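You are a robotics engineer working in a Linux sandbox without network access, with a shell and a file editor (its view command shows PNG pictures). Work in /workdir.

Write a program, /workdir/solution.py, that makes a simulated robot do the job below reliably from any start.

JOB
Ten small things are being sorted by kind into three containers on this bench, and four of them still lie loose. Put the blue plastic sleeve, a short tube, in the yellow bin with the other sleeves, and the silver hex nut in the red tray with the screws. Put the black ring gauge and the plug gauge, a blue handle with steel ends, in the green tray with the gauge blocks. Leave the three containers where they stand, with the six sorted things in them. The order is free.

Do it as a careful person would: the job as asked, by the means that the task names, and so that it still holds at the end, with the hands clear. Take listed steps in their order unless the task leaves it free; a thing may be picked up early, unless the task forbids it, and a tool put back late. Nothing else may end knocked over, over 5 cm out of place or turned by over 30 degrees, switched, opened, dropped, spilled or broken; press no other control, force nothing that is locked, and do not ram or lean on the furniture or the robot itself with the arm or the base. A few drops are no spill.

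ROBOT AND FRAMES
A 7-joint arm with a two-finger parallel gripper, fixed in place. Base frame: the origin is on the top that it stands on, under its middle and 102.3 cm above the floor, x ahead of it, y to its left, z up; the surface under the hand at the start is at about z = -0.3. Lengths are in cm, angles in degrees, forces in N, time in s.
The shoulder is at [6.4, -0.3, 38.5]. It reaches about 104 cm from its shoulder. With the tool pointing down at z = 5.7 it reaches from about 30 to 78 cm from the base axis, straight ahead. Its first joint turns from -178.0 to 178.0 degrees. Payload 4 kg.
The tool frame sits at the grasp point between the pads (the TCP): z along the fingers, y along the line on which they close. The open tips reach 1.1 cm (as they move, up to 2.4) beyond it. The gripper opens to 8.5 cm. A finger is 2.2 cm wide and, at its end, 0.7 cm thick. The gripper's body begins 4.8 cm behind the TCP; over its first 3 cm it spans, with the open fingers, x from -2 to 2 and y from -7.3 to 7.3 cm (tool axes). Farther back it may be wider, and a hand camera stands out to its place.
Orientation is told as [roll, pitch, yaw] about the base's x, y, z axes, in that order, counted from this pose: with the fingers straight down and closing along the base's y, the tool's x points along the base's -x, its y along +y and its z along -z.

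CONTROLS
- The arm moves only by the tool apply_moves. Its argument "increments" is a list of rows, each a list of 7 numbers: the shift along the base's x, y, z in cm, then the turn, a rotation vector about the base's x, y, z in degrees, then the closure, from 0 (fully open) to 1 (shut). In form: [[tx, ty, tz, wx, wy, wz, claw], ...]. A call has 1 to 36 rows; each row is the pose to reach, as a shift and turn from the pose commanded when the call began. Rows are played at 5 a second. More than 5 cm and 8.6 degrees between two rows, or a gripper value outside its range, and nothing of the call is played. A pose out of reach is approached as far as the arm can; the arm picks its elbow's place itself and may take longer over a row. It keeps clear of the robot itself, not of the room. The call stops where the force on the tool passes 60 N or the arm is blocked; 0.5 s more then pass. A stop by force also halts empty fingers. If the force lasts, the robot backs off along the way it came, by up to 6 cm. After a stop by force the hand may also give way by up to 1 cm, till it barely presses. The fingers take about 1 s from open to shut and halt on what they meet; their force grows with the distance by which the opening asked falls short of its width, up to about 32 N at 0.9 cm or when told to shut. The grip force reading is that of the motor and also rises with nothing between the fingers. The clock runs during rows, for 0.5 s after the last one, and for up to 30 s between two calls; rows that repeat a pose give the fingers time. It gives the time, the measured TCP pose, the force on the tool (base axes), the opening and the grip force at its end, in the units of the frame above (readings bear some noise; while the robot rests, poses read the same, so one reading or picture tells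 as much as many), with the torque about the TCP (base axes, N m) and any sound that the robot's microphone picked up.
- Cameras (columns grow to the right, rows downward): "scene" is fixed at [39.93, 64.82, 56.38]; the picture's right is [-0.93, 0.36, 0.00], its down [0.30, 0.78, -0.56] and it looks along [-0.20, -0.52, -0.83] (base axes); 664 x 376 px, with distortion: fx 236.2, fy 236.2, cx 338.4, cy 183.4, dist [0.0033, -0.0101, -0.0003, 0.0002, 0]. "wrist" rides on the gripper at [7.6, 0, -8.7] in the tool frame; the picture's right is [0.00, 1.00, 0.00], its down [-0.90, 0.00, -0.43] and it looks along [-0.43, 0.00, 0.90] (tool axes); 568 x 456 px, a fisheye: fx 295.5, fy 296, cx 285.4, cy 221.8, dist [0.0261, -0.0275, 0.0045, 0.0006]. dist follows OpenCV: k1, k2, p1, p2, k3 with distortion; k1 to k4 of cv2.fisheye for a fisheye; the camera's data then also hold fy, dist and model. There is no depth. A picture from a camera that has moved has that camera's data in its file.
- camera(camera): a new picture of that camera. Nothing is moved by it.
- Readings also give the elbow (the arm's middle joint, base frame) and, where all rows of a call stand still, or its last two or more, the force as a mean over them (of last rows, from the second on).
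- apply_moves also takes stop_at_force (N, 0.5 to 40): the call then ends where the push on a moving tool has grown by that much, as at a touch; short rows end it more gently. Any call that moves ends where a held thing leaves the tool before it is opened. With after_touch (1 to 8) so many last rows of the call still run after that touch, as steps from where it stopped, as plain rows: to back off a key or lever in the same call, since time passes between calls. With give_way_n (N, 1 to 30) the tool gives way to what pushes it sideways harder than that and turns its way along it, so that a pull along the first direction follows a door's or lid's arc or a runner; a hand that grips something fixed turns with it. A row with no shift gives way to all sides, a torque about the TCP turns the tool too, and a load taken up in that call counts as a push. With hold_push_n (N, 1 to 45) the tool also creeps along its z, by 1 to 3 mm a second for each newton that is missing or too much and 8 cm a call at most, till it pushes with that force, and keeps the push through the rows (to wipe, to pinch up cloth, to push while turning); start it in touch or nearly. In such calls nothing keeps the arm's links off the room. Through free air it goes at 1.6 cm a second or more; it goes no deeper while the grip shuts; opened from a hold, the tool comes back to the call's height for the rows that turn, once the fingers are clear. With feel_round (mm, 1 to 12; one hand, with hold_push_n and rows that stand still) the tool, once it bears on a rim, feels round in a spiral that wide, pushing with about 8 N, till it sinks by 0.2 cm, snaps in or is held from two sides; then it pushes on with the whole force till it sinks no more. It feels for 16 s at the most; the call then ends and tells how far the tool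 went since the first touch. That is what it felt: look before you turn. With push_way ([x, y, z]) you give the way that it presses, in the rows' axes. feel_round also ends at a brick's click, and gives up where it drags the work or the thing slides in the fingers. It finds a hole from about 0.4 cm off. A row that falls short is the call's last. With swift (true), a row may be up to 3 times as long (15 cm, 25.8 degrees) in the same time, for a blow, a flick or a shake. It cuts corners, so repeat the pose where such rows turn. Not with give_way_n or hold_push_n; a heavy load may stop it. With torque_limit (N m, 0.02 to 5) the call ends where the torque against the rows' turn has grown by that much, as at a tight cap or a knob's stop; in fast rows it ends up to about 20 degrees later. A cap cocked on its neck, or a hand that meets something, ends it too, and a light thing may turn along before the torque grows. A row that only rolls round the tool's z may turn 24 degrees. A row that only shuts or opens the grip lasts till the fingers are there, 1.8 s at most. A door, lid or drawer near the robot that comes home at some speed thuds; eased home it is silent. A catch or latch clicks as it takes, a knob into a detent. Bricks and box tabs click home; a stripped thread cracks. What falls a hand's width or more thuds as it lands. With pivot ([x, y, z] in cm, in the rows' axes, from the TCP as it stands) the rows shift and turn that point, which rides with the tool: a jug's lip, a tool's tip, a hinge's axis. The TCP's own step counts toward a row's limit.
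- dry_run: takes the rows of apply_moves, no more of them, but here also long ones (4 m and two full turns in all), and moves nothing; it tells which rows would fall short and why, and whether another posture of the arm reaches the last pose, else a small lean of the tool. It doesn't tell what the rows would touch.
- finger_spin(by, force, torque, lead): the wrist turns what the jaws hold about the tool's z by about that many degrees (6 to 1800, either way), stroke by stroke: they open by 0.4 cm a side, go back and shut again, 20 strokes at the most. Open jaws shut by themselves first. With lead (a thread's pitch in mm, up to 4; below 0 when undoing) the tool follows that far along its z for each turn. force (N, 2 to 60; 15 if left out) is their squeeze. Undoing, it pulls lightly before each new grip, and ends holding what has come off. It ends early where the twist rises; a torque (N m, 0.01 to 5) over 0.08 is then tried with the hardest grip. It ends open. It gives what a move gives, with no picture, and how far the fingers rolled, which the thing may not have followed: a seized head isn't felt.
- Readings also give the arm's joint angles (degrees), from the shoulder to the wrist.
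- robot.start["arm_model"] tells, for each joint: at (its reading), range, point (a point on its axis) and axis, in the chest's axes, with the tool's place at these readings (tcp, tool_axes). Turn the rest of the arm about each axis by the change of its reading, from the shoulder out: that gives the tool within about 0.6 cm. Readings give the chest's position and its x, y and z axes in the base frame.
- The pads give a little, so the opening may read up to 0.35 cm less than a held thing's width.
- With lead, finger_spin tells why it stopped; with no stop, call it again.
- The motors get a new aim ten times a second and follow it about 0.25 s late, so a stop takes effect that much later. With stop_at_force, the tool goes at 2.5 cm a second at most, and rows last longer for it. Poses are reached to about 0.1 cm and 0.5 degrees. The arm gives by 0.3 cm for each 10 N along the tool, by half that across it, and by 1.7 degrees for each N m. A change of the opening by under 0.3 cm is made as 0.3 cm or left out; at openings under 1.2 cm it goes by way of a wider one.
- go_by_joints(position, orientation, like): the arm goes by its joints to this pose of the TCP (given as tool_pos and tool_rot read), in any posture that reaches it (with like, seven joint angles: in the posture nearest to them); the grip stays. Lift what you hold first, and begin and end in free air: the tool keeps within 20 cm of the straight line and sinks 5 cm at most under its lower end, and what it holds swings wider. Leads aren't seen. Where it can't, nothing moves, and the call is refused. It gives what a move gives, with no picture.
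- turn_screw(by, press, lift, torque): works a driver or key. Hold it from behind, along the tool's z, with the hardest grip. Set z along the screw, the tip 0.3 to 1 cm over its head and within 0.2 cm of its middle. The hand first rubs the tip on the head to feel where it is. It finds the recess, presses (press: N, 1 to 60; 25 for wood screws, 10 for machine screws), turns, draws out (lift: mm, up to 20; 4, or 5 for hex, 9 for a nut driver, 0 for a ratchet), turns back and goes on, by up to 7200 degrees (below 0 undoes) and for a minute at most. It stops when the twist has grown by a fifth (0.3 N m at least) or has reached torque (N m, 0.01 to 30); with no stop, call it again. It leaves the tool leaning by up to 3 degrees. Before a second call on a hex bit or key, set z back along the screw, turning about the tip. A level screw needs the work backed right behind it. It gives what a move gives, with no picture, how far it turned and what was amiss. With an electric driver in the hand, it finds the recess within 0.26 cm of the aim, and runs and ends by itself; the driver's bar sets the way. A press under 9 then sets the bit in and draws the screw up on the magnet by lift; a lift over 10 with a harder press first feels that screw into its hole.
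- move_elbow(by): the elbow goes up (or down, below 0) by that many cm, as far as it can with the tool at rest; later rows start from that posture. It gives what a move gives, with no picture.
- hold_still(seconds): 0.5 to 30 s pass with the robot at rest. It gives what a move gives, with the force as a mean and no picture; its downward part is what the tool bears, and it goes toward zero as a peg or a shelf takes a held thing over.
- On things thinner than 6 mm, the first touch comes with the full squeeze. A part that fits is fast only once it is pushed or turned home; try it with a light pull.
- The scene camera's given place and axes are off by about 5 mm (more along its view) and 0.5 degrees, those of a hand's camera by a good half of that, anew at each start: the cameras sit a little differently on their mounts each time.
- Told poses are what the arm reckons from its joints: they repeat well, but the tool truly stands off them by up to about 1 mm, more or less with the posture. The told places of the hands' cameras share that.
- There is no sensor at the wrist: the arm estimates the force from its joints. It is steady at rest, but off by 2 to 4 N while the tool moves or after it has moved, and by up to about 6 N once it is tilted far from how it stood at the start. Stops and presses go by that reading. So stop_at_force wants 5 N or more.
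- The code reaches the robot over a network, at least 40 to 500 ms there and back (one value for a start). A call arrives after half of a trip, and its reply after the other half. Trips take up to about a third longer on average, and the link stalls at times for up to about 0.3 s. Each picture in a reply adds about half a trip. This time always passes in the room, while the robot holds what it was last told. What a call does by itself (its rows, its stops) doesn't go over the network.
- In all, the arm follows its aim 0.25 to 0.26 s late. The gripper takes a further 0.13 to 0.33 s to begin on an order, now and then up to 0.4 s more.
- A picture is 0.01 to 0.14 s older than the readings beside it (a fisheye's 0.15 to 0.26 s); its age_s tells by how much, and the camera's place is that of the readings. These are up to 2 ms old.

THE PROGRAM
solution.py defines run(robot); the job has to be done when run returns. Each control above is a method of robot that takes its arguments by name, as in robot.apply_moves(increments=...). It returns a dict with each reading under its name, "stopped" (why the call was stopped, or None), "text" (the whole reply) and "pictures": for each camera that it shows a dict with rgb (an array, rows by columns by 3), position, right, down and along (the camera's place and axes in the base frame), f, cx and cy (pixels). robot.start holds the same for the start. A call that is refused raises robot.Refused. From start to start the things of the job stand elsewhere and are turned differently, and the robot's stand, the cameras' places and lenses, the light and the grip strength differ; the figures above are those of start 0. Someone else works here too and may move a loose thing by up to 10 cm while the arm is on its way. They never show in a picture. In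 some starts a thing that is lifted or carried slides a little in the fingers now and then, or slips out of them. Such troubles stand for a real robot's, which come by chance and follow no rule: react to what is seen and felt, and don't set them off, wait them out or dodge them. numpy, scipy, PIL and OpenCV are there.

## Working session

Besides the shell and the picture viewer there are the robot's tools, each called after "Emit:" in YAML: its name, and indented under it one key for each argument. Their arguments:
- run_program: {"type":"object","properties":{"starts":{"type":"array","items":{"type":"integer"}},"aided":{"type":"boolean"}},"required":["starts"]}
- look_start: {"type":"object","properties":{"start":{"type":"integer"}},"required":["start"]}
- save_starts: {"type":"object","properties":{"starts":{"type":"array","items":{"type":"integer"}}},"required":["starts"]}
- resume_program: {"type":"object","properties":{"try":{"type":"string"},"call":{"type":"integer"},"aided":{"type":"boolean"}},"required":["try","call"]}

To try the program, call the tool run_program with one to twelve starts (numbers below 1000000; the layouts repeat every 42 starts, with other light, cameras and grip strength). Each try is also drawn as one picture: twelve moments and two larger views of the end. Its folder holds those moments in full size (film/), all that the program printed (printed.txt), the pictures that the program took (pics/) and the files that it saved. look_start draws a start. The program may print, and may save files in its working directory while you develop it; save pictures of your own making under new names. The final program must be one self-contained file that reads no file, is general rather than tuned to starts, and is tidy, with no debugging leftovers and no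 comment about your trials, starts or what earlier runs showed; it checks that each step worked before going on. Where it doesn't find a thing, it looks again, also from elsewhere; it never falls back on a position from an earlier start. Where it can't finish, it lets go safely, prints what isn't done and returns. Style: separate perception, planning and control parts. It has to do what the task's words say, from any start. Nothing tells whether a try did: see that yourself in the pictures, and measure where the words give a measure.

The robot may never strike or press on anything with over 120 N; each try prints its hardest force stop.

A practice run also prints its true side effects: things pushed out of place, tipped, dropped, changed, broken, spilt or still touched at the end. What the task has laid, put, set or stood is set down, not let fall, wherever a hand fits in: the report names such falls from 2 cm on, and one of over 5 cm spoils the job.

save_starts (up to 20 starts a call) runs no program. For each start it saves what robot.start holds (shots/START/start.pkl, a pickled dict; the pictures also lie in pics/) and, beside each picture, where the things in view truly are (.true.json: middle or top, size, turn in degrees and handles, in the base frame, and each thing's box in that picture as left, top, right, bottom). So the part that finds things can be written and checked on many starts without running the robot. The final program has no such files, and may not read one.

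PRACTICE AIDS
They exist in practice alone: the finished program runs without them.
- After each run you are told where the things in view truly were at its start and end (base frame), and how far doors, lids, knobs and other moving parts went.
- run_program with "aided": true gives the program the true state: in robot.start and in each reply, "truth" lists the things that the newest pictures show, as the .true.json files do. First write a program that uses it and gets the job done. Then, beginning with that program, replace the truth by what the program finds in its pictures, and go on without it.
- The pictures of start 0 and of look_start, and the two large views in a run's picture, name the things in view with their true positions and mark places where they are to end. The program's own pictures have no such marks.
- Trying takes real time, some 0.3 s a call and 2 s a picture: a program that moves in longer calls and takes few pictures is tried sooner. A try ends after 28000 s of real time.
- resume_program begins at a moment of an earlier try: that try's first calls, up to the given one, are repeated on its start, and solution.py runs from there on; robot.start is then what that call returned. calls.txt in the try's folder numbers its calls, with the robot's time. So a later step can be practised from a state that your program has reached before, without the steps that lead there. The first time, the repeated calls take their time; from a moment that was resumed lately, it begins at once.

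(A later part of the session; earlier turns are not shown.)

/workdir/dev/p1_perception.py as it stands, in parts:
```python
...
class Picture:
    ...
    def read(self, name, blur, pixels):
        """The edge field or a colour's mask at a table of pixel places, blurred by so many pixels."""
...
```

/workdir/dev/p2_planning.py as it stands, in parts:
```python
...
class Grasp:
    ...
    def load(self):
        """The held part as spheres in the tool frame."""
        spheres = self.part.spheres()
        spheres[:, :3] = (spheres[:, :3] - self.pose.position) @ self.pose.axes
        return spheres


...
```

Emit:
run_program:
  starts: [8400,8401,8402,8403,8404,8405,8406,8407,8408,8409,8410]
  aided: false

```text
start 8400: the program ran to its end; ended at 233 s after 99 calls; force stops 0; side effects: none; picture: runs/023_start8400/film.png
truly, at the start (base frame, cm): protective sleeve middle [15.7, 60.7, 1.7], turned -92.0 degrees; yellow parts bin top [38.4, 27.5, -0.5], turned 98.0 degrees; hex nut middle [28.9, 63.8, -0.2], turned -61.0 degrees; reject tray top [8.4, 28.7, -0.4], turned 88.0 degrees; ring gauge middle [48.3, 8.8, 0.1], turned -84.0 degrees; pass tray top [30.3, -0.2, -0.4], turned 88.0 degrees; plug gauge middle [48.1, -13.4, 0.0], turned -63.0 degrees; spray bottle trigger middle [49.5, 53.3, 21.6], turned to -0.0 degrees (shut 0.0, open 20.0); spray bottle middle [49.7, 57.0, 12.6], turned 88.0 degrees; protective sleeve middle [31.5, 26.5, 2.1], turned 88.0 degrees; reject tray middle [8.4, 28.7, 0.3], turned 88.0 degrees; parts bin middle [38.4, 27.5, 3.3], turned 98.0 degrees; cap screw middle [12.6, 23.4, 0.5], turned 88.0 degrees; cap screw middle [4.7, 23.4, 1.8], turned 88.0 degrees; protective sleeve middle [45.4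, 28.4, 2.1], turned 88.0 degrees
truly, at the end (base frame, cm): protective sleeve middle [38.5, 27.4, 2.1], turned -121.0 degrees; yellow parts bin top [38.4, 27.5, -0.5], turned 98.0 degrees; hex nut middle [10.7, 33.5, 0.3], turned -61.0 degrees; reject tray top [8.4, 28.7, -0.4], turned 88.0 degrees; ring gauge middle [32.2, -1.2, 0.6], turned -135.0 degrees; pass tray top [30.3, -0.2, -0.4], turned 88.0 degrees; plug gauge middle [31.0, 4.9, 0.5], turned 37.0 degrees; cap screw middle [12.6, 23.4, 0.5], turned 88.0 degrees; cap screw middle [4.7, 23.4, 1.8], turned 88.0 degrees; reject tray middle [8.4, 28.7, 0.3], turned 88.0 degrees; protective sleeve middle [31.5, 26.5, 2.1], turned 88.0 degrees; parts bin middle [38.4, 27.5, 3.3], turned 98.0 degrees
truly, parts that move: spray bottle trigger turns from 0 (shut) to 20 (open) degrees: -0 at the start, -0 to -0 on the way, -0 at the end

start 8401: the program ran to its end; ended at 211 s after 113 calls; force stops 0; side effects: none; picture: runs/023_start8401/film.png
truly, at the start (base frame, cm): protective sleeve middle [43.2, -14.1, 2.3], turned -135.0 degrees; yellow parts bin top [27.2, -33.1, 0.0], turned 5.0 degrees; hex nut middle [66.9, -13.5, 0.4], turned -126.0 degrees; reject tray top [30.0, -3.2, 0.1], turned -5.0 degrees; ring gauge middle [9.4, -51.7, 0.6], turned -36.0 degrees; pass tray top [0.0, -23.5, 0.1], turned -5.0 degrees; plug gauge middle [-1.0, -40.2, 0.6], turned 80.0 degrees; spray bottle trigger middle [52.4, -45.6, 22.1], turned to -0.0 degrees (shut 0.0, open 20.0); protective sleeve middle [27.7, -40.1, 2.7], turned -5.0 degrees; parts bin middle [27.2, -33.1, 3.9], turned 5.0 degrees; protective sleeve middle [26.6, -26.1, 2.7], turned -5.0 degrees; spray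 bottle middle [56.0, -45.9, 13.1], turned -5.0 degrees
truly, at the end (base frame, cm): protective sleeve middle [26.2, -33.4, 2.7], turned 129.0 degrees; yellow parts bin top [27.2, -33.1, 0.0], turned 5.0 degrees; hex nut middle [34.9, -3.7, 0.9], turned -126.0 degrees; reject tray top [30.0, -3.2, 0.1], turned -5.0 degrees; ring gauge middle [-1.4, -25.5, 1.1], turned -73.0 degrees; pass tray top [0.0, -23.5, 0.1], turned -5.0 degrees; plug gauge middle [4.4, -23.4, 1.1], turned 120.0 degrees; cap screw middle [24.9, 0.8, 2.3], turned -5.0 degrees; cap screw middle [24.5, -7.1, 1.1], turned -5.0 degrees; reject tray middle [30.0, -3.2, 0.8], turned -5.0 degrees; protective sleeve middle [26.6, -26.1, 2.7], turned -5.0 degrees; parts bin middle [27.2, -33.1, 3.9], turned 5.0 degrees
truly, parts that move: spray bottle trigger turns from 0 (shut) to 20 (open) degrees: -0 at the start, -0 to -0 on the way, -0 at the end
The sleeve: the move was stopped: stopped in row 8: the held thing left the tool; the commanded pose is now the measured one.
The sleeve: it no longer lies where it was seen.

start 8402: the program ran to its end; ended at 258 s after 122 calls; force stops 0; side effects: none; picture: runs/023_start8402/film.png
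truly, at the start (base frame, cm): protective sleeve middle [38.1, -14.5, 2.3], turned -97.0 degrees; yellow parts bin top [51.0, -22.6, 0.1], turned 145.0 degrees; hex nut middle [15.0, -22.0, 0.4], turned 29.0 degrees; reject tray top [29.6, -43.7, 0.2], turned 135.0 degrees; ring gauge middle [68.4, -25.4, 0.7], turned -50.0 degrees; pass tray top [65.7, -47.4, 0.2], turned 135.0 degrees; plug gauge middle [82.7, -42.9, 0.6], turned -173.0 degrees; spray bottle trigger middle [39.5, 3.2, 22.2], turned to -0.0 degrees (shut 0.0, open 20.0); protective sleeve middle [55.0, -16.9, 2.7], turned 135.0 degrees; parts bin middle [51.0, -22.6, 3.9], turned 145.0 degrees; protective sleeve middle [46.9, -28.3, 2.7], turned 135.0 degrees; spray bottle middle [36.9, 5.8, 13.2], turned 135.0 degrees; cap screw middle [36.3, -44.2, 1.1], turned 135.0 degrees
truly, at the end (base frame, cm): protective sleeve middle [51.1, -22.6, 2.7], turned 22.0 degrees; yellow parts bin top [51.0, -22.6, 0.1], turned 145.0 degrees; hex nut middle [28.3, -42.1, 0.9], turned 78.0 degrees; reject tray top [29.6, -43.7, 0.2], turned 135.0 degrees; ring gauge middle [67.0, -47.2, 1.2], turned -49.0 degrees; pass tray top [65.7, -47.4, 0.2], turned 135.0 degrees; plug gauge middle [61.8, -42.4, 1.1], turned 77.0 degrees; cap screw middle [31.0, -50.1, 2.4], turned 135.0 degrees; cap screw middle [36.3, -44.2, 1.1], turned 135.0 degrees; reject tray middle [29.6, -43.7, 0.9], turned 135.0 degrees; protective sleeve middle [46.9, -28.3, 2.7], turned 135.0 degrees; parts bin middle [51.0, -22.6, 3.9], turned 145.0 degrees
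truly, parts that move: spray bottle trigger turns from 0 (shut) to 20 (open) degrees: -0 at the start, -0 to -0 on the way, -0 at the end
The hex nut: it no longer lies where it was seen.

start 8403: the program ran to its end; ended at 196 s after 107 calls; force stops 0; side effects: none; picture: runs/023_start8403/film.png
truly, at the start (base frame, cm): protective sleeve middle [42.0, 40.1, 2.4], turned 153.0 degrees; yellow parts bin top [53.1, 10.9, 0.2], turned 60.0 degrees; hex nut middle [34.8, 49.5, 0.5], turned -38.0 degrees; reject tray top [30.0, 30.0, 0.3], turned 50.0 degrees; ring gauge middle [52.0, -11.3, 0.8], turned 137.0 degrees; pass tray top [29.8, -6.2, 0.3], turned 50.0 degrees; plug gauge middle [41.8, -26.0, 0.7], turned 53.0 degrees; protective sleeve middle [59.2, 7.4, 2.8], turned 50.0 degrees; parts bin middle [53.1, 10.9, 4.0], turned 60.0 degrees; protective sleeve middle [47.0, 14.4, 2.8], turned 50.0 degrees; pass tray middle [29.8, -6.2, 1.0], turned 50.0 degrees; gauge block middle [27.0, -14.3, 0.7], turned 50.0 degrees; gauge block middle [22.4, -10.4, 0.7], turned 50.0 degrees; spray bottle middle [79.9, 27.7, 13.3], turned 50.0 degrees; cap screw middle [30.1, 23.3, 1.3], turned 50.0 degrees
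truly, at the end (base frame, cm): protective sleeve middle [52.9, 11.4, 2.8], turned 32.0 degrees; yellow parts bin top [53.1, 10.9, 0.2], turned 60.0 degrees; hex nut middle [32.5, 33.2, 1.0], turned -67.0 degrees; reject tray top [30.0, 30.0, 0.3], turned 50.0 degrees; ring gauge middle [30.8, -8.0, 1.3], turned 77.0 degrees; pass tray top [29.8, -6.2, 0.3], turned 50.0 degrees; plug gauge middle [33.6, -2.3, 1.2], turned -7.0 degrees; cap screw middle [23.8, 28.0, 2.5], turned 50.0 degrees; cap screw middle [30.1, 23.3, 1.3], turned 50.0 degrees; reject tray middle [30.0, 30.0, 1.0], turned 50.0 degrees; protective sleeve middle [47.0, 14.4, 2.8], turned 50.0 degrees; parts bin middle [53.1, 10.9, 4.0], turned 60.0 degrees
truly, parts that move: spray bottle trigger turns from 0 (shut) to 20 (open) degrees: -0 at the start, -0 to -0 on the way, -0 at the end
The sleeve: it no longer lies where it was seen.

start 8404: the program ran to its end; ended at 231 s after 103 calls; force stops 0; side effects: none; picture: runs/023_start8404/film.png
truly, at the start (base frame, cm): protective sleeve middle [15.3, -7.7, 2.6], turned -127.0 degrees; yellow parts bin top [50.8, -24.8, 0.4], turned 150.0 degrees; hex nut middle [3.4, -18.1, 0.7], turned 98.0 degrees; reject tray top [31.4, -47.7, 0.5], turned 140.0 degrees; ring gauge middle [91.0, -36.6, 1.0], turned 139.0 degrees; pass tray top [67.7, -48.3, 0.5], turned 140.0 degrees; plug gauge middle [87.4, -25.2, 0.9], turned 119.0 degrees; reject tray middle [31.4, -47.7, 1.2], turned 140.0 degrees; cap screw middle [33.4, -53.9, 2.7], turned 140.0 degrees; cap screw middle [38.1, -47.7, 1.4], turned 140.0 degrees; protective sleeve middle [47.3, -30.9, 3.0], turned 140.0 degrees; parts bin middle [50.8, -24.8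, 4.2], turned 150.0 degrees; spray bottle trigger middle [37.2, -0.2, 22.5], turned to -0.0 degrees (shut 0.0, open 20.0)
truly, at the end (base frame, cm): protective sleeve middle [49.6, -22.7, 3.0], turned -124.0 degrees; yellow parts bin top [50.8, -24.8, 0.4], turned 150.0 degrees; hex nut middle [29.9, -46.1, 1.2], turned 148.0 degrees; reject tray top [31.4, -47.7, 0.5], turned 140.0 degrees; ring gauge middle [68.1, -49.3, 1.5], turned 89.0 degrees; pass tray top [67.7, -48.3, 0.5], turned 140.0 degrees; plug gauge middle [63.0, -44.3, 1.4], turned -160.0 degrees; reject tray middle [31.4, -47.7, 1.2], turned 140.0 degrees; cap screw middle [33.4, -53.9, 2.7], turned 140.0 degrees; cap screw middle [38.1, -47.7, 1.4], turned 140.0 degrees; protective sleeve middle [47.3, -30.9, 3.0], turned 140.0 degrees; parts bin middle [50.8, -24.8, 4.2], turned 150.0 degrees; spray bottle trigger middle [37.2, -0.2, 22.5], turned to -0.0 degrees (shut 0.0, open 20.0)
truly, parts that move: spray bottle trigger turns from 0 (shut) to 20 (open) degrees: -0 at the start, -0 to -0 on the way, -0 at the end

start 8405: the program ran to its end; ended at 225 s after 119 calls; force stops 0; side effects: none; picture: runs/023_start8405/film.png
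truly, at the start (base frame, cm): protective sleeve middle [31.8, 6.7, 2.1], turned 107.0 degrees; yellow parts bin top [52.4, -20.3, -0.1], turned 142.0 degrees; hex nut middle [27.4, -9.4, 0.2], turned -27.0 degrees; reject tray top [30.2, -40.5, 0.0], turned 132.0 degrees; ring gauge middle [68.7, -27.6, 0.5], turned -89.0 degrees; pass tray top [66.0, -45.8, 0.0], turned 132.0 degrees; plug gauge middle [79.6, -30.1, 0.4], turned -162.0 degrees; spray bottle trigger middle [42.0, 5.9, 22.0], turned to -0.0 degrees (shut 0.0, open 20.0); spray bottle middle [39.6, 8.6, 13.0], turned 132.0 degrees; protective sleeve middle [56.7, -14.8, 2.5], turned 132.0 degrees; parts bin middle [52.4, -20.3, 3.7], turned 142.0 degrees
truly, at the end (base frame, cm): protective sleeve middle [51.8, -18.7, 2.5], turned 118.0 degrees; yellow parts bin top [52.4, -20.3, -0.1], turned 142.0 degrees; hex nut middle [28.1, -38.1, 0.7], turned 9.0 degrees; reject tray top [30.2, -40.5, 0.0], turned 132.0 degrees; ring gauge middle [68.4, -45.4, 1.0], turned -99.0 degrees; pass tray top [66.0, -45.8, 0.0], turned 132.0 degrees; plug gauge middle [63.2, -41.6, 0.9], turned 80.0 degrees; cap screw middle [31.3, -46.9, 2.2], turned 132.0 degrees; cap screw middle [36.8, -41.3, 0.9], turned 132.0 degrees; reject tray middle [30.2, -40.5, 0.7], turned 132.0 degrees; protective sleeve middle [48.1, -25.9, 2.5], turned 132.0 degrees; parts bin middle [52.4, -20.3, 3.7], turned 142.0 degrees
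truly, parts that move: spray bottle trigger turns from 0 (shut) to 20 (open) degrees: -0 at the start, -0 to -0 on the way, -0 at the end
The hex nut: the fingers shut to 1.6 cm, not to its width.

start 8406: the program ran to its end; ended at 306 s after 149 calls; force stops 0; side effects: none; picture: runs/023_start8406/film.png
truly, at the start (base frame, cm): protective sleeve middle [19.9, 24.1, 2.4], turned 1.0 degrees; yellow parts bin top [35.4, 56.9, 0.2], turned -129.0 degrees; hex nut middle [40.5, 18.8, 0.5], turned 80.0 degrees; reject tray top [55.2, 34.4, 0.3], turned -139.0 degrees; ring gauge middle [20.2, 68.2, 0.8], turned 15.0 degrees; pass tray top [61.1, 70.2, 0.3], turned -139.0 degrees; plug gauge middle [40.7, 79.2, 0.7], turned 156.0 degrees; spray bottle trigger middle [9.1, 47.1, 22.3], turned to -0.0 degrees (shut 0.0, open 20.0); protective sleeve middle [40.9, 52.6, 2.8], turned -139.0 degrees; parts bin middle [35.4, 56.9, 4.0], turned -129.0 degrees; protective sleeve middle [30.0, 61.3, 2.8], turned -139.0 degrees; spray bottle middle [6.3, 44.7, 13.3], turned -139.0 degrees; cap screw middle [56.1, 41.1, 1.3], turned -139.0 degrees; reject tray middle [55.2, 34.4, 1.0], turned -139.0 degrees; cap screw middle [61.7, 35.4, 2.5], turned -139.0 degrees
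truly, at the end (base frame, cm): protective sleeve middle [34.7, 56.2, 2.1], turned -9.0 degrees; yellow parts bin top [35.4, 56.9, 0.2], turned -129.0 degrees; hex nut middle [52.8, 32.1, 1.0], turned 104.0 degrees; reject tray top [55.2, 34.4, 0.3], turned -139.0 degrees; ring gauge middle [54.4, 68.2, 1.3], turned 52.0 degrees; pass tray top [61.1, 70.2, 0.3], turned -139.0 degrees; plug gauge middle [60.2, 67.5, 1.2], turned 66.0 degrees; reject tray middle [55.2, 34.4, 1.0], turned -139.0 degrees; cap screw middle [61.7, 35.4, 2.5], turned -139.0 degrees; cap screw middle [56.1, 41.1, 1.3], turned -139.0 degrees; protective sleeve middle [40.9, 52.6, 2.8], turned -139.0 degrees; parts bin middle [35.4, 56.9, 4.0], turned -129.0 degrees
truly, parts that move: spray bottle trigger turns from 0 (shut) to 20 (open) degrees: -0 at the start, -0 to -0 on the way, -0 at the end
The sleeve: the move was stopped: stopped in row 6: the held thing left the tool; the commanded pose is now the measured one.
The sleeve: the move was stopped: stopped in row 17: the held thing left the tool; the commanded pose is now the measured one.
The hex nut: the move was stopped: stopped in row 11: the held thing left the tool; the commanded pose is now the measured one.
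The plug gauge: the move was stopped: stopped in row 4: the held thing left the tool; the commanded pose is now the measured one.
The ring gauge: the move was stopped: stopped in row 5: the held thing left the tool; the commanded pose is now the measured one.
The ring gauge: it didn't come up with the hand.

start 8407: the program ran to its end; ended at 203 s after 106 calls; force stops 0; side effects: none; picture: runs/023_start8407/film.png
truly, at the start (base frame, cm): protective sleeve middle [32.9, 32.2, 2.5], turned 119.0 degrees; yellow parts bin top [57.3, 28.2, 0.2], turned -175.0 degrees; hex nut middle [22.5, 21.6, 0.6], turned 173.0 degrees; reject tray top [54.5, -1.7, 0.3], turned 175.0 degrees; ring gauge middle [76.8, 40.1, 0.8], turned 110.0 degrees; pass tray top [84.5, 18.6, 0.3], turned 175.0 degrees; plug gauge middle [87.2, 34.6, 0.8], turned -126.0 degrees; cap screw middle [59.7, -5.7, 2.5], turned 175.0 degrees; reject tray middle [54.5, -1.7, 1.0], turned 175.0 degrees; cap screw middle [60.0, 2.2, 1.3], turned 175.0 degrees
truly, at the end (base frame, cm): protective sleeve middle [57.5, 28.2, 2.9], turned -141.0 degrees; yellow parts bin top [57.3, 28.2, 0.2], turned -175.0 degrees; hex nut middle [52.7, -1.4, 1.1], turned 123.0 degrees; reject tray top [54.5, -1.7, 0.3], turned 175.0 degrees; ring gauge middle [85.8, 20.3, 1.3], turned 121.0 degrees; pass tray top [84.5, 18.6, 0.3], turned 175.0 degrees; plug gauge middle [80.2, 18.5, 1.3], turned 137.0 degrees; cap screw middle [59.7, -5.7, 2.5], turned 175.0 degrees; reject tray middle [54.5, -1.7, 1.0], turned 175.0 degrees; cap screw middle [60.0, 2.2, 1.3], turned 175.0 degrees; protective sleeve middle [57.9, 21.2, 2.9], turned 175.0 degrees; parts bin middle [57.3, 28.2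, 4.1], turned -175.0 degrees
truly, parts that move: spray bottle trigger turns from 0 (shut) to 20 (open) degrees: -0 at the start, -0 to -0 on the way, -0 at the end

start 8408: the program ran to its end; ended at 230 s after 117 calls; force stops 0; side effects: none; picture: runs/023_start8408/film.png
truly, at the start (base frame, cm): protective sleeve middle [26.6, -7.3, 1.7], turned -73.0 degrees; yellow parts bin top [51.8, -26.8, -0.6], turned 141.0 degrees; hex nut middle [17.0, -6.4, -0.2], turned -131.0 degrees; reject tray top [29.2, -46.6, -0.5], turned 131.0 degrees; ring gauge middle [72.3, -36.7, 0.0], turned 144.0 degrees; pass tray top [65.0, -52.5, -0.5], turned 131.0 degrees; plug gauge middle [84.5, -44.0, 0.0], turned -140.0 degrees; spray bottle trigger middle [42.0, -0.4, 21.5], turned to -0.0 degrees (shut 0.0, open 20.0); spray bottle middle [39.6, 2.3, 12.5], turned 131.0 degrees; protective sleeve middle [56.2, -21.3, 2.1], turned 131.0 degrees; parts bin middle [51.8, -26.8, 3.3], turned 141.0 degrees; protective sleeve middle [47.4, -32.3, 2.1], turned 131.0 degrees
truly, at the end (base frame, cm): protective sleeve middle [51.5, -26.0, 2.1], turned -46.0 degrees; yellow parts bin top [51.8, -26.8, -0.6], turned 141.0 degrees; hex nut middle [27.5, -44.1, 0.3], turned -176.0 degrees; reject tray top [29.3, -46.6, -0.5], turned 131.0 degrees; ring gauge middle [66.2, -48.9, 0.5], turned -176.0 degrees; pass tray top [65.0, -52.5, -0.5], turned 131.0 degrees; plug gauge middle [60.7, -51.3, 0.5], turned 124.0 degrees; reject tray middle [29.3, -46.6, 0.2], turned 131.0 degrees; cap screw middle [30.2, -53.0, 1.7], turned 131.0 degrees; cap screw middle [35.9, -47.5, 0.5], turned 131.0 degrees; protective sleeve middle [47.4, -32.3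, 2.1], turned 131.0 degrees; parts bin middle [51.8, -26.8, 3.3], turned 141.0 degrees
truly, parts that move: spray bottle trigger turns from 0 (shut) to 20 (open) degrees: -0 at the start, -0 to -0 on the way, -0 at the end
The hex nut: it didn't come up with the hand.

start 8409: the program ran to its end; ended at 247 s after 116 calls; force stops 0; side effects: none; picture: runs/023_start8409/film.png
truly, at the start (base frame, cm): protective sleeve middle [31.7, -1.6, 1.8], turned -113.0 degrees; yellow parts bin top [45.8, 26.9, -0.5], turned -169.0 degrees; hex nut middle [10.5, 24.1, -0.1], turned -166.0 degrees; reject tray top [46.5, -3.1, -0.4], turned -179.0 degrees; ring gauge middle [59.8, 39.6, 0.1], turned 149.0 degrees; pass tray top [74.0, 20.5, -0.4], turned -179.0 degrees; plug gauge middle [73.8, 39.7, 0.1], turned -146.0 degrees; cap screw middle [52.1, -6.5, 1.8], turned -179.0 degrees; reject tray middle [46.5, -3.1, 0.3], turned -179.0 degrees; cap screw middle [51.5, 1.4, 0.6], turned -179.0 degrees
truly, at the end (base frame, cm): protective sleeve middle [44.9, 26.7, 2.2], turned -159.0 degrees; yellow parts bin top [45.8, 26.9, -0.5], turned -169.0 degrees; hex nut middle [42.4, -3.1, 0.4], turned 114.0 degrees; reject tray top [46.5, -3.1, -0.4], turned -179.0 degrees; ring gauge middle [75.0, 18.8, 0.6], turned 60.0 degrees; pass tray top [74.0, 20.5, -0.4], turned -179.0 degrees; plug gauge middle [68.6, 20.0, 0.6], turned -126.0 degrees; cap screw middle [52.1, -6.5, 1.8], turned -179.0 degrees; cap screw middle [51.5, 1.4, 0.6], turned -179.0 degrees; reject tray middle [46.5, -3.1, 0.3], turned -179.0 degrees; protective sleeve middle [47.2, 20.0, 2.2], turned -179.0 degrees; parts bin middle [45.8, 26.9, 3.4], turned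 -169.0 degrees
truly, parts that move: spray bottle trigger turns from 0 (shut) to 20 (open) degrees: -0 at the start, -0 to -0 on the way, -0 at the end
The plug gauge: the fingers shut to 0.9 cm, not to its width.

start 8410: the program ran to its end; ended at 242 s after 125 calls; force stops 0; side effects: none; picture: runs/023_start8410/film.png
truly, at the start (base frame, cm): protective sleeve middle [2.1, 26.0, 2.6], turned -33.0 degrees; yellow parts bin top [42.8, 38.2, 0.4], turned -163.0 degrees; hex nut middle [25.9, 35.2, 0.7], turned 144.0 degrees; reject tray top [46.3, 8.4, 0.5], turned -173.0 degrees; ring gauge middle [55.4, 52.6, 1.0], turned -148.0 degrees; pass tray top [71.5, 34.4, 0.5], turned -173.0 degrees; plug gauge middle [69.7, 56.0, 0.9], turned 71.0 degrees; protective sleeve middle [44.8, 31.5, 3.0], turned -173.0 degrees; parts bin middle [42.8, 38.2, 4.2], turned -163.0 degrees; protective sleeve middle [40.8, 44.9, 3.0], turned -173.0 degrees; cap screw middle [50.8, 13.3, 1.5], turned -173.0 degrees; reject tray middle [46.3, 8.4, 1.2], turned -173.0 degrees; cap screw middle [52.1, 5.5, 2.7], turned -173.0 degrees; pass tray middle [71.5, 34.4, 1.2], turned -173.0 degrees; gauge block middle [79.8, 32.4, 0.9], turned -173.0 degrees; gauge block middle [79.1, 38.3, 0.9], turned -173.0 degrees
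truly, at the end (base frame, cm): protective sleeve middle [42.0, 37.7, 3.0], turned -45.0 degrees; yellow parts bin top [42.8, 38.2, 0.4], turned -163.0 degrees; hex nut middle [45.0, 8.4, 1.2], turned 73.0 degrees; reject tray top [46.3, 8.4, 0.5], turned -173.0 degrees; ring gauge middle [72.2, 36.6, 1.5], turned -126.0 degrees; pass tray top [71.5, 34.4, 0.5], turned -173.0 degrees; plug gauge middle [66.8, 33.8, 1.4], turned -49.0 degrees; reject tray middle [46.3, 8.4, 1.2], turned -173.0 degrees; cap screw middle [52.1, 5.5, 2.7], turned -173.0 degrees; cap screw middle [50.8, 13.3, 1.5], turned -173.0 degrees; protective sleeve middle [44.8, 31.5, 3.0], turned -173.0 degrees; parts bin middle [42.8, 38.2, 4.2], turned -163.0 degrees
truly, parts that move: spray bottle trigger turns from 0 (shut) to 20 (open) degrees: -0 at the start, -0 to -0 on the way, -0 at the end
The sleeve: it didn't come up with the hand.
The hex nut: it didn't come up with the hand.
```

Emit:
run_program:
  starts: [8411,8412,8413,8414,8415,8416,8417,8418,8419,8420,8421]
  aided: false

```text
start 8411: the program ran to its end; ended at 183 s after 98 calls; force stops 0; side effects: none; picture: runs/024_start8411/film.png
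truly, at the start (base frame, cm): protective sleeve middle [67.1, -23.1, 1.7], turned 54.0 degrees; yellow parts bin top [36.9, -31.9, -0.6], turned 12.0 degrees; hex nut middle [58.3, 5.7, -0.2], turned -139.0 degrees; reject tray top [35.7, -1.9, -0.5], turned 2.0 degrees; ring gauge middle [21.7, -44.9, 0.0], turned 134.0 degrees; pass tray top [8.7, -26.0, -0.5], turned 2.0 degrees; plug gauge middle [1.0, -44.0, 0.0], turned 119.0 degrees; protective sleeve middle [38.4, -38.7, 2.1], turned 2.0 degrees; parts bin middle [36.9, -31.9, 3.3], turned 12.0 degrees; protective sleeve middle [35.4, -25.0, 2.1], turned 2.0 degrees; spray bottle trigger middle [63.7, -40.8, 21.6], turned to -0.0 degrees (shut 0.0, open 20.0); pass tray middle [8.7, -26.0, 0.2], turned 2.0 degrees; gauge block middle [0.8, -29.3, 0.0], turned 2.0 degrees
truly, at the end (base frame, cm): protective sleeve middle [37.0, -31.9, 2.1], turned -46.0 degrees; yellow parts bin top [36.9, -31.9, -0.6], turned 12.0 degrees; hex nut middle [40.7, -2.7, 0.3], turned -129.0 degrees; reject tray top [35.7, -1.9, -0.5], turned 2.0 degrees; ring gauge middle [7.7, -28.2, 0.5], turned 84.0 degrees; pass tray top [8.7, -26.0, -0.5], turned 2.0 degrees; plug gauge middle [13.0, -25.5, 0.5], turned 129.0 degrees; cap screw middle [30.0, 1.4, 1.7], turned 2.0 degrees; cap screw middle [30.8, -6.5, 0.5], turned 2.0 degrees; reject tray middle [35.7, -1.9, 0.2], turned 2.0 degrees; protective sleeve middle [35.4, -25.0, 2.1], turned 2.0 degrees; parts bin middle [36.9, -31.9, 3.3], turned 12.0 degrees
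truly, parts that move: spray bottle trigger turns from 0 (shut) to 20 (open) degrees: -0 at the start, -0 to -0 on the way, -0 at the end

start 8412: the program ran to its end; ended at 208 s after 112 calls; force stops 0; side effects: none; picture: runs/024_start8412/film.png
truly, at the start (base frame, cm): protective sleeve middle [55.7, 6.5, 2.6], turned 81.0 degrees; yellow parts bin top [47.8, -11.2, 0.4], turned 49.0 degrees; hex nut middle [62.5, 27.6, 0.7], turned -170.0 degrees; reject tray top [28.8, 12.1, 0.5], turned 39.0 degrees; ring gauge middle [44.2, -28.8, 1.0], turned -116.0 degrees; pass tray top [21.7, -23.5, 0.5], turned 39.0 degrees; plug gauge middle [9.6, -36.4, 0.9], turned 152.0 degrees; protective sleeve middle [53.2, -15.7, 3.0], turned 39.0 degrees; parts bin middle [47.8, -11.2, 4.2], turned 49.0 degrees; protective sleeve middle [42.5, -6.6, 3.0], turned 39.0 degrees; spray bottle trigger middle [74.5, -2.2, 22.5], turned to -0.0 degrees (shut 0.0, open 20.0); pass tray middle [21.7, -23.5, 1.2], turned 39.0 degrees; spray bottle middle [77.4, 0.1, 13.5], turned 39.0 degrees; gauge block middle [17.5, -30.9, 0.9], turned 39.0 degrees
truly, at the end (base frame, cm): protective sleeve middle [47.6, -11.0, 3.0], turned 71.0 degrees; yellow parts bin top [47.8, -11.2, 0.4], turned 49.0 degrees; hex nut middle [34.0, 15.1, 1.2], turned -140.0 degrees; reject tray top [28.8, 12.1, 0.5], turned 39.0 degrees; ring gauge middle [22.2, -25.4, 1.5], turned -126.0 degrees; pass tray top [21.7, -23.5, 0.5], turned 39.0 degrees; plug gauge middle [25.8, -19.9, 1.4], turned 162.0 degrees; cap screw middle [22.4, 11.3, 2.7], turned 39.0 degrees; cap screw middle [27.7, 5.4, 1.5], turned 39.0 degrees; reject tray middle [28.8, 12.1, 1.2], turned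 39.0 degrees; protective sleeve middle [42.5, -6.6, 3.0], turned 39.0 degrees; parts bin middle [47.8, -11.2, 4.2], turned 49.0 degrees
truly, parts that move: spray bottle trigger turns from 0 (shut) to 20 (open) degrees: -0 at the start, -0 to -0 on the way, -0 at the end
The hex nut: the move was stopped: stopped in row 14: the held thing left the tool; the commanded pose is now the measured one.

start 8413: the program ran to its end; ended at 214 s after 109 calls; force stops 0; side effects: none; picture: runs/024_start8413/film.png
truly, at the start (base frame, cm): protective sleeve middle [40.6, -1.0, 2.6], turned -31.0 degrees; yellow parts bin top [50.1, -14.4, 0.4], turned 147.0 degrees; hex nut middle [34.3, -10.8, 0.7], turned -139.0 degrees; reject tray top [29.8, -36.5, 0.5], turned 137.0 degrees; ring gauge middle [72.9, -15.6, 1.0], turned 161.0 degrees; pass tray top [66.0, -38.6, 0.5], turned 137.0 degrees; plug gauge middle [75.8, -29.7, 0.9], turned 138.0 degrees; protective sleeve middle [46.3, -20.3, 3.0], turned 137.0 degrees; parts bin middle [50.1, -14.4, 4.2], turned 147.0 degrees; protective sleeve middle [53.9, -8.5, 3.0], turned 137.0 degrees; cap screw middle [36.5, -36.7, 1.5], turned 137.0 degrees; spray bottle trigger middle [37.5, 10.7, 22.5], turned to -0.0 degrees (shut 0.0, open 20.0); pass tray middle [66.0, -38.6, 1.2], turned 137.0 degrees; reject tray middle [29.8, -36.5, 1.2], turned 137.0 degrees; cap screw middle [31.4, -42.8, 2.7], turned 137.0 degrees; gauge block middle [69.8, -46.2, 0.9], turned 137.0 degrees
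truly, at the end (base frame, cm): protective sleeve middle [50.3, -14.3, 3.0], turned -95.0 degrees; yellow parts bin top [50.1, -14.4, 0.4], turned 147.0 degrees; hex nut middle [29.1, -36.0, 1.2], turned 160.0 degrees; reject tray top [29.8, -36.5, 0.5], turned 137.0 degrees; ring gauge middle [65.7, -40.7, 1.5], turned 71.0 degrees; pass tray top [66.0, -38.6, 0.5], turned 137.0 degrees; plug gauge middle [61.9, -35.2, 1.4], turned -172.0 degrees; reject tray middle [29.8, -36.5, 1.2], turned 137.0 degrees; cap screw middle [31.4, -42.8, 2.7], turned 137.0 degrees; cap screw middle [36.5, -36.7, 1.5], turned 137.0 degrees; protective sleeve middle [46.3, -20.3, 3.0], turned 137.0 degrees; parts bin middle [50.1, -14.4, 4.2], turned 147.0 degrees; spray bottle trigger middle [37.5, 10.7, 22.5], turned to -0.0 degrees (shut 0.0, open 20.0)
truly, parts that move: spray bottle trigger turns from 0 (shut) to 20 (open) degrees: -0 at the start, -0 to -0 on the way, -0 at the end
The sleeve: it no longer lies where it was seen.

start 8414: the program ran to its end; ended at 207 s after 107 calls; force stops 0; side effects: none; picture: runs/024_start8414/film.png
truly, at the start (base frame, cm): protective sleeve middle [63.5, 36.1, 1.8], turned 14.0 degrees; yellow parts bin top [52.2, 5.3, -0.4], turned 54.0 degrees; hex nut middle [70.1, 16.9, -0.1], turned 22.0 degrees; reject tray top [31.3, 26.7, -0.3], turned 44.0 degrees; ring gauge middle [46.1, -16.7, 0.2], turned -48.0 degrees; pass tray top [27.3, -9.3, -0.3], turned 44.0 degrees; plug gauge middle [19.9, -39.3, 0.1], turned -68.0 degrees; reject tray middle [31.3, 26.7, 0.4], turned 44.0 degrees; cap screw middle [24.9, 25.4, 1.9], turned 44.0 degrees; cap screw middle [30.7, 20.1, 0.7], turned 44.0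 degrees; protective sleeve middle [46.5, 9.4, 2.2], turned 44.0 degrees
truly, at the end (base frame, cm): protective sleeve middle [52.0, 5.6, 2.2], turned -5.0 degrees; yellow parts bin top [52.2, 5.3, -0.4], turned 54.0 degrees; hex nut middle [31.0, 26.9, 0.4], turned -69.0 degrees; reject tray top [31.3, 26.7, -0.3], turned 44.0 degrees; ring gauge middle [28.0, -11.1, 0.7], turned -108.0 degrees; pass tray top [27.3, -9.3, -0.3], turned 44.0 degrees; plug gauge middle [31.3, -5.6, 0.6], turned -8.0 degrees; cap screw middle [24.9, 25.4, 1.9], turned 44.0 degrees; cap screw middle [30.7, 20.1, 0.7], turned 44.0 degrees; reject tray middle [31.3, 26.7, 0.4], turned 44.0 degrees; protective sleeve middle [46.5, 9.4, 2.2], turned 44.0 degrees; parts bin middle [52.2, 5.3, 3.4], turned 54.0 degrees
truly, parts that move: spray bottle trigger turns from 0 (shut) to 20 (open) degrees: -0 at the start, -0 to -0 on the way, -0 at the end

start 8415: the program ran to its end; ended at 189 s after 100 calls; force stops 0; side effects: none; picture: runs/024_start8415/film.png
truly, at the start (base frame, cm): protective sleeve middle [74.9, -27.8, 2.5], turned 129.0 degrees; yellow parts bin top [41.0, -35.1, 0.2], turned 7.0 degrees; hex nut middle [43.7, -16.6, 0.6], turned -1.0 degrees; reject tray top [42.5, -5.2, 0.3], turned -3.0 degrees; ring gauge middle [16.3, -40.9, 0.8], turned 19.0 degrees; pass tray top [13.4, -26.7, 0.3], turned -3.0 degrees; plug gauge middle [3.3, -42.5, 0.8], turned -22.0 degrees; parts bin middle [41.0, -35.1, 4.1], turned 7.0 degrees; protective sleeve middle [41.8, -42.1, 2.9], turned -3.0 degrees; protective sleeve middle [40.1, -28.2, 2.9], turned -3.0 degrees; spray bottle trigger middle [66.7, -46.4, 22.3], turned to -0.0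 degrees (shut 0.0, open 20.0); spray bottle middle [70.4, -46.6, 13.3], turned -3.0 degrees; cap screw middle [37.2, -9.3, 1.3], turned -3.0 degrees; pass tray middle [13.4, -26.7, 1.0], turned -3.0 degrees; reject tray middle [42.5, -5.2, 1.0], turned -3.0 degrees; cap screw middle [37.2, -1.4, 2.5], turned -3.0 degrees
truly, at the end (base frame, cm): protective sleeve middle [40.9, -35.1, 2.9], turned 109.0 degrees; yellow parts bin top [41.0, -35.1, 0.2], turned 7.0 degrees; hex nut middle [47.6, -6.6, 1.1], turned 79.0 degrees; reject tray top [42.5, -5.2, 0.3], turned -3.0 degrees; ring gauge middle [13.6, -28.7, 1.3], turned -21.0 degrees; pass tray top [13.4, -26.7, 0.3], turned -3.0 degrees; plug gauge middle [19.6, -27.6, 1.3], turned -62.0 degrees; cap screw middle [37.2, -1.4, 2.5], turned -3.0 degrees; cap screw middle [37.2, -9.3, 1.3], turned -3.0 degrees; reject tray middle [42.5, -5.2, 1.0], turned -3.0 degrees; protective sleeve middle [40.1, -28.2, 2.9], turned -3.0 degrees; parts bin middle [41.0, -35.1, 4.1], turned 7.0 degrees
truly, parts that move: spray bottle trigger turns from 0 (shut) to 20 (open) degrees: -0 at the start, -0 to -0 on the way, -0 at the end

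start 8416: the program ran to its end; ended at 5 s after 3 calls; force stops 0; side effects: none; picture: runs/024_start8416/film.png
truly, at the start (base frame, cm): protective sleeve middle [29.5, 17.7, 2.1], turned 36.0 degrees; yellow parts bin top [25.7, 53.1, -0.1], turned -126.0 degrees; hex nut middle [17.4, 21.2, 0.2], turned 147.0 degrees; reject tray top [46.4, 31.4, 0.0], turned -136.0 degrees; ring gauge middle [26.1, 74.2, 0.5], turned 10.0 degrees; pass tray top [50.9, 67.4, 0.0], turned -136.0 degrees; plug gauge middle [42.7, 87.1, 0.4], turned 68.0 degrees; spray bottle trigger middle [-0.2, 42.3, 22.0], turned to -0.0 degrees (shut 0.0, open 20.0); spray bottle middle [-2.9, 39.8, 13.0], turned -136.0 degrees; protective sleeve middle [20.1, 57.3, 2.5], turned -136.0 degrees; parts bin middle [25.7, 53.1, 3.7], turned -126.0 degrees
truly, at the end (base frame, cm): protective sleeve middle [29.5, 17.7, 2.1], turned 36.0 degrees; yellow parts bin top [25.7, 53.1, -0.1], turned -126.0 degrees; hex nut middle [17.4, 21.2, 0.2], turned 147.0 degrees; reject tray top [46.4, 31.4, 0.0], turned -136.0 degrees; ring gauge middle [26.1, 74.2, 0.5], turned 10.0 degrees; pass tray top [50.9, 67.4, 0.0], turned -136.0 degrees; plug gauge middle [42.7, 87.1, 0.4], turned 68.0 degrees; spray bottle trigger middle [-0.2, 42.3, 22.0], turned to -0.0 degrees (shut 0.0, open 20.0); spray bottle middle [-2.9, 39.8, 13.0], turned -136.0 degrees
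truly, parts that move: spray bottle trigger turns from 0 (shut) to 20 (open) degrees: -0 at the start, -0 to -0 on the way, -0 at the end
Stopping: the move was stopped: stopped in row 9: the arm was blocked (arm near the robot's body); the commanded pose is now the measured one.
Not done: the sleeve isn't in the yellow bin.
Not done: the hex nut isn't in the red tray.
Not done: the plug gauge isn't in the green tray.
Not done: the ring gauge isn't in the green tray.

start 8417: the program ran to its end; ended at 232 s after 130 calls; force stops 0; side effects: none; picture: runs/024_start8417/film.png
truly, at the start (base frame, cm): protective sleeve middle [33.7, 6.5, 2.0], turned 124.0 degrees; yellow parts bin top [51.7, -10.4, -0.3], turned 141.0 degrees; hex nut middle [34.4, -15.6, 0.1], turned 110.0 degrees; reject tray top [29.1, -30.1, -0.2], turned 131.0 degrees; ring gauge middle [85.9, -31.5, 0.3], turned 125.0 degrees; pass tray top [64.9, -36.1, -0.2], turned 131.0 degrees; plug gauge middle [76.4, -23.4, 0.3], turned 81.0 degrees; cap screw middle [30.1, -36.6, 2.0], turned 131.0 degrees; cap screw middle [35.8, -31.1, 0.8], turned 131.0 degrees; reject tray middle [29.1, -30.1, 0.5], turned 131.0 degrees; protective sleeve middle [47.3, -15.9, 2.4], turned 131.0 degrees; pass tray middle [64.9, -36.1, 0.5], turned 131.0 degrees; parts bin middle [51.7, -10.4, 3.6], turned 141.0 degrees; gauge block middle [67.8, -44.1, 0.3], turned 131.0 degrees
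truly, at the end (base frame, cm): protective sleeve middle [51.3, -9.9, 2.4], turned 134.0 degrees; yellow parts bin top [51.7, -10.4, -0.3], turned 141.0 degrees; hex nut middle [28.7, -29.5, 0.6], turned 6.0 degrees; reject tray top [29.1, -30.1, -0.2], turned 131.0 degrees; ring gauge middle [64.5, -37.8, 0.8], turned 46.0 degrees; pass tray top [64.9, -36.1, -0.2], turned 131.0 degrees; plug gauge middle [61.1, -32.5, 0.8], turned -178.0 degrees; reject tray middle [29.1, -30.1, 0.5], turned 131.0 degrees; cap screw middle [30.1, -36.6, 2.0], turned 131.0 degrees; cap screw middle [35.8, -31.1, 0.8], turned 131.0 degrees; protective sleeve middle [47.3, -15.9, 2.4], turned 131.0 degrees; parts bin middle [51.7, -10.4, 3.6], turned 141.0 degrees
truly, parts that move: spray bottle trigger turns from 0 (shut) to 20 (open) degrees: -0 at the start, -0 to -0 on the way, -0 at the end
The hex nut: the move was stopped: stopped in row 6: the held thing left the tool; the commanded pose is now the measured one.
The plug gauge: the move was stopped: stopped in row 5: the held thing left the tool; the commanded pose is now the measured one.

start 8418: the program ran to its end; ended at 266 s after 120 calls; force stops 0; side effects: none; picture: runs/024_start8418/film.png
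truly, at the start (base frame, cm): protective sleeve middle [61.2, 18.7, 2.2], turned -73.0 degrees; yellow parts bin top [48.4, -4.8, 0.0], turned 57.0 degrees; hex nut middle [49.8, 29.7, 0.3], turned -148.0 degrees; reject tray top [26.4, 15.6, 0.1], turned 47.0 degrees; ring gauge middle [41.8, -25.8, 0.6], turned -76.0 degrees; pass tray top [24.2, -20.6, 0.1], turned 47.0 degrees; plug gauge middle [24.7, -45.0, 0.5], turned 148.0 degrees; spray bottle trigger middle [73.6, 7.6, 22.1], turned to -0.0 degrees (shut 0.0, open 20.0); protective sleeve middle [54.2, -8.6, 2.6], turned 47.0 degrees; parts bin middle [48.4, -4.8, 3.8], turned 57.0 degrees; protective sleeve middle [42.5, -1.0, 2.6], turned 47.0 degrees; spray bottle middle [76.1, 10.3, 13.1], turned 47.0 degrees; cap screw middle [26.1, 8.9, 1.1], turned 47.0 degrees; reject tray middle [26.4, 15.6, 0.8], turned 47.0 degrees
truly, at the end (base frame, cm): protective sleeve middle [48.5, -4.8, 2.6], turned -83.0 degrees; yellow parts bin top [48.4, -4.8, 0.0], turned 57.0 degrees; hex nut middle [30.5, 18.6, 0.8], turned -80.0 degrees; reject tray top [26.4, 15.6, 0.1], turned 47.0 degrees; ring gauge middle [25.8, -22.0, 1.1], turned -110.0 degrees; pass tray top [24.2, -20.6, 0.1], turned 47.0 degrees; plug gauge middle [27.8, -16.2, 1.0], turned 168.0 degrees; cap screw middle [20.1, 13.9, 2.3], turned 47.0 degrees; cap screw middle [26.1, 8.9, 1.1], turned 47.0 degrees; reject tray middle [26.4, 15.6, 0.8], turned 47.0 degrees; protective sleeve middle [42.5, -1.0, 2.6], turned 47.0 degrees; parts bin middle [48.4, -4.8, 3.8], turned 57.0 degrees
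truly, parts that move: spray bottle trigger turns from 0 (shut) to 20 (open) degrees: -0 at the start, -0 to -0 on the way, -0 at the end
The hex nut: the fingers shut to 1.6 cm, not to its width.
The ring gauge: it didn't come up with the hand.

start 8419: the program ran to its end; ended at 2 s after 3 calls; force stops 0; side effects: none; picture: runs/024_start8419/film.png
truly, at the start (base frame, cm): protective sleeve middle [7.5, 26.9, 1.7], turned 143.0 degrees; yellow parts bin top [24.7, 61.1, -0.5], turned -126.0 degrees; hex nut middle [4.6, 40.2, -0.2], turned -60.0 degrees; reject tray top [45.6, 39.6, -0.4], turned -136.0 degrees; ring gauge middle [33.9, 80.8, 0.1], turned 159.0 degrees; pass tray top [49.7, 75.6, -0.4], turned -136.0 degrees; plug gauge middle [39.2, 90.6, 0.0], turned -51.0 degrees; spray bottle trigger middle [-1.2, 50.0, 21.6], turned to -0.0 degrees (shut 0.0, open 20.0); spray bottle middle [-3.8, 47.5, 12.6], turned -136.0 degrees; oil can middle [-26.4, 18.8, 8.4], turned -106.0 degrees
truly, at the end (base frame, cm): protective sleeve middle [7.5, 26.9, 1.7], turned 143.0 degrees; yellow parts bin top [24.7, 61.1, -0.5], turned -126.0 degrees; hex nut middle [4.6, 40.2, -0.2], turned -60.0 degrees; reject tray top [45.6, 39.6, -0.4], turned -136.0 degrees; ring gauge middle [33.9, 80.8, 0.1], turned 159.0 degrees; pass tray top [49.7, 75.6, -0.4], turned -136.0 degrees; plug gauge middle [39.2, 90.6, 0.0], turned -51.0 degrees; spray bottle trigger middle [-1.2, 50.0, 21.6], turned to -0.0 degrees (shut 0.0, open 20.0); spray bottle middle [-3.8, 47.5, 12.6], turned -136.0 degrees; oil can middle [-26.4, 18.8, 8.4], turned -106.0 degrees
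truly, parts that move: spray bottle trigger turns from 0 (shut) to 20 (open) degrees: -0 at the start, -0 to -0 on the way, -0 at the end
Stopping: the move was stopped: stopped in row 1: the arm was blocked (arm near the robot's body); the commanded pose is now the measured one.
Not done: the sleeve isn't in the yellow bin.
Not done: the hex nut isn't in the red tray.
Not done: the plug gauge isn't in the green tray.
Not done: the ring gauge isn't in the green tray.

start 8420: the program ran to its end; ended at 228 s after 111 calls; force stops 0; side effects: none; picture: runs/024_start8420/film.png
truly, at the start (base frame, cm): protective sleeve middle [39.5, 32.6, 1.8], turned -77.0 degrees; yellow parts bin top [57.3, 15.4, -0.4], turned -168.0 degrees; hex nut middle [17.2, 8.3, -0.1], turned -13.0 degrees; reject tray top [58.6, -14.6, -0.3], turned -178.0 degrees; ring gauge middle [95.0, 38.3, 0.2], turned -164.0 degrees; pass tray top [85.6, 9.6, -0.3], turned -178.0 degrees; plug gauge middle [87.6, 37.3, 0.1], turned -99.0 degrees; cap screw middle [64.3, -17.8, 1.9], turned -178.0 degrees; reject tray middle [58.6, -14.6, 0.4], turned -178.0 degrees; cap screw middle [63.5, -9.9, 0.7], turned -178.0 degrees
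truly, at the end (base frame, cm): protective sleeve middle [57.4, 15.5, 2.2], turned -157.0 degrees; yellow parts bin top [57.3, 15.4, -0.4], turned -168.0 degrees; hex nut middle [54.6, -15.5, 0.4], turned -52.0 degrees; reject tray top [58.6, -14.6, -0.3], turned -178.0 degrees; ring gauge middle [86.5, 12.6, 0.7], turned -133.0 degrees; pass tray top [85.6, 9.6, -0.3], turned -178.0 degrees; plug gauge middle [82.3, 7.7, 0.6], turned 164.0 degrees; reject tray middle [58.6, -14.6, 0.4], turned -178.0 degrees; cap screw middle [64.3, -17.8, 1.9], turned -178.0 degrees; cap screw middle [63.5, -9.9, 0.7], turned -178.0 degrees; protective sleeve middle [58.9, 8.6, 2.2], turned -178.0 degrees; parts bin middle [57.3, 15.4, 3.4], turned -168.0 degrees; spray bottle trigger middle [30.7, 24.3, 21.7], turned to -0.0 degrees (shut 0.0, open 20.0)
truly, parts that move: spray bottle trigger turns from 0 (shut) to 20 (open) degrees: -0 at the start, -0 to -0 on the way, -0 at the end

start 8421: the program ran to its end; ended at 266 s after 126 calls; force stops 0; side effects: none; picture: runs/024_start8421/film.png
truly, at the start (base frame, cm): protective sleeve middle [31.1, -0.1, 2.4], turned -106.0 degrees; yellow parts bin top [49.6, -18.6, 0.1], turned 138.0 degrees; hex nut middle [23.9, -18.1, 0.5], turned -98.0 degrees; reject tray top [26.1, -37.3, 0.2], turned 128.0 degrees; ring gauge middle [76.9, -31.3, 0.7], turned 28.0 degrees; pass tray top [61.5, -44.9, 0.2], turned 128.0 degrees; plug gauge middle [85.4, -52.6, 0.7], turned -98.0 degrees; cap screw middle [32.7, -38.5, 1.2], turned 128.0 degrees; cap screw middle [26.8, -43.8, 2.4], turned 128.0 degrees; reject tray middle [26.1, -37.3, 0.9], turned 128.0 degrees; protective sleeve middle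 [45.0, -23.9, 2.8], turned 128.0 degrees; parts bin middle [49.6, -18.6, 4.0], turned 138.0 degrees; pass tray middle [61.5, -44.9, 0.9], turned 128.0 degrees; gauge block middle [64.1, -53.1, 0.7], turned 128.0 degrees; protective sleeve middle [54.2, -13.4, 2.8], turned 128.0 degrees; gauge block middle [68.8, -49.3, 0.7], turned 128.0 degrees
truly, at the end (base frame, cm): protective sleeve middle [48.8, -17.9, 2.8], turned -96.0 degrees; yellow parts bin top [49.6, -18.6, 0.1], turned 138.0 degrees; hex nut middle [24.9, -35.5, 1.0], turned -108.0 degrees; reject tray top [26.1, -37.3, 0.2], turned 128.0 degrees; ring gauge middle [63.6, -44.3, 1.2], turned 44.0 degrees; pass tray top [61.5, -44.9, 0.2], turned 128.0 degrees; plug gauge middle [58.2, -41.3, 1.2], turned -108.0 degrees; reject tray middle [26.1, -37.3, 0.9], turned 128.0 degrees; cap screw middle [26.8, -43.8, 2.4], turned 128.0 degrees; cap screw middle [32.7, -38.5, 1.2], turned 128.0 degrees; protective sleeve middle [45.0, -23.9, 2.8], turned 128.0 degrees; parts bin middle [49.6, -18.6, 4.0], turned 138.0 degrees
truly, parts that move: spray bottle trigger turns from 0 (shut) to 20 (open) degrees: -0 at the start, -0 to -0 on the way, -0 at the end
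The ring gauge: it no longer lies where it was seen.
```

Emit:
save_starts:
  starts: [8416,8419]

```text
shots/8416: start.pkl, pics/000_scene.true.json, pics/000_wrist.true.json
shots/8419: start.pkl, pics/000_scene.true.json, pics/000_wrist.true.json
```

```bash
cd /workdir/dev && python - <<'E'
import cv2,numpy as np,pickle
ims=[cv2.imread(f'../runs/024_start{s}/film.png')[600:] for s in(8416,8419)]
cv2.imwrite('m1.png',np.vstack(ims))
for s in(8416,8419):
    st=pickle.load(open(f'../shots/{s}/start.pkl','rb'))
    print(s,{k:st[k] for k in('tool_pos','tool_rot','joint angles','elbow')},st['pictures']['scene']['position'])
    print(open(f'../runs/024_start{s}/calls.txt').read())
E
ls ../shots | wc -l
```

```text
8416 {'tool_pos': [-5.7, 48.26, 32.5], 'tool_rot': [0.0, 0.1, 0.0], 'joint angles': [98.9, 29.5, -7.2, 82.7, 3.7, 68.1, 73.4], 'elbow': [3.3, 20.51, 75.11]} [21.95 50.04 72.12]
1 1.2 s apply_moves
2 3.5 s apply_moves
3 5.0 s apply_moves

8419 {'tool_pos': [-13.91, 43.83, 31.78], 'tool_rot': [0.1, 0.0, -0.1], 'joint angles': [97.3, 30.4, -26.9, 86.2, 14.5, 66.9, 53.2], 'elbow': [3.9, 20.91, 74.9]} [ 5.   64.91 71.72]
1 0.9 s apply_moves
2 1.6 s apply_moves
3 2.3 s apply_moves

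32
```

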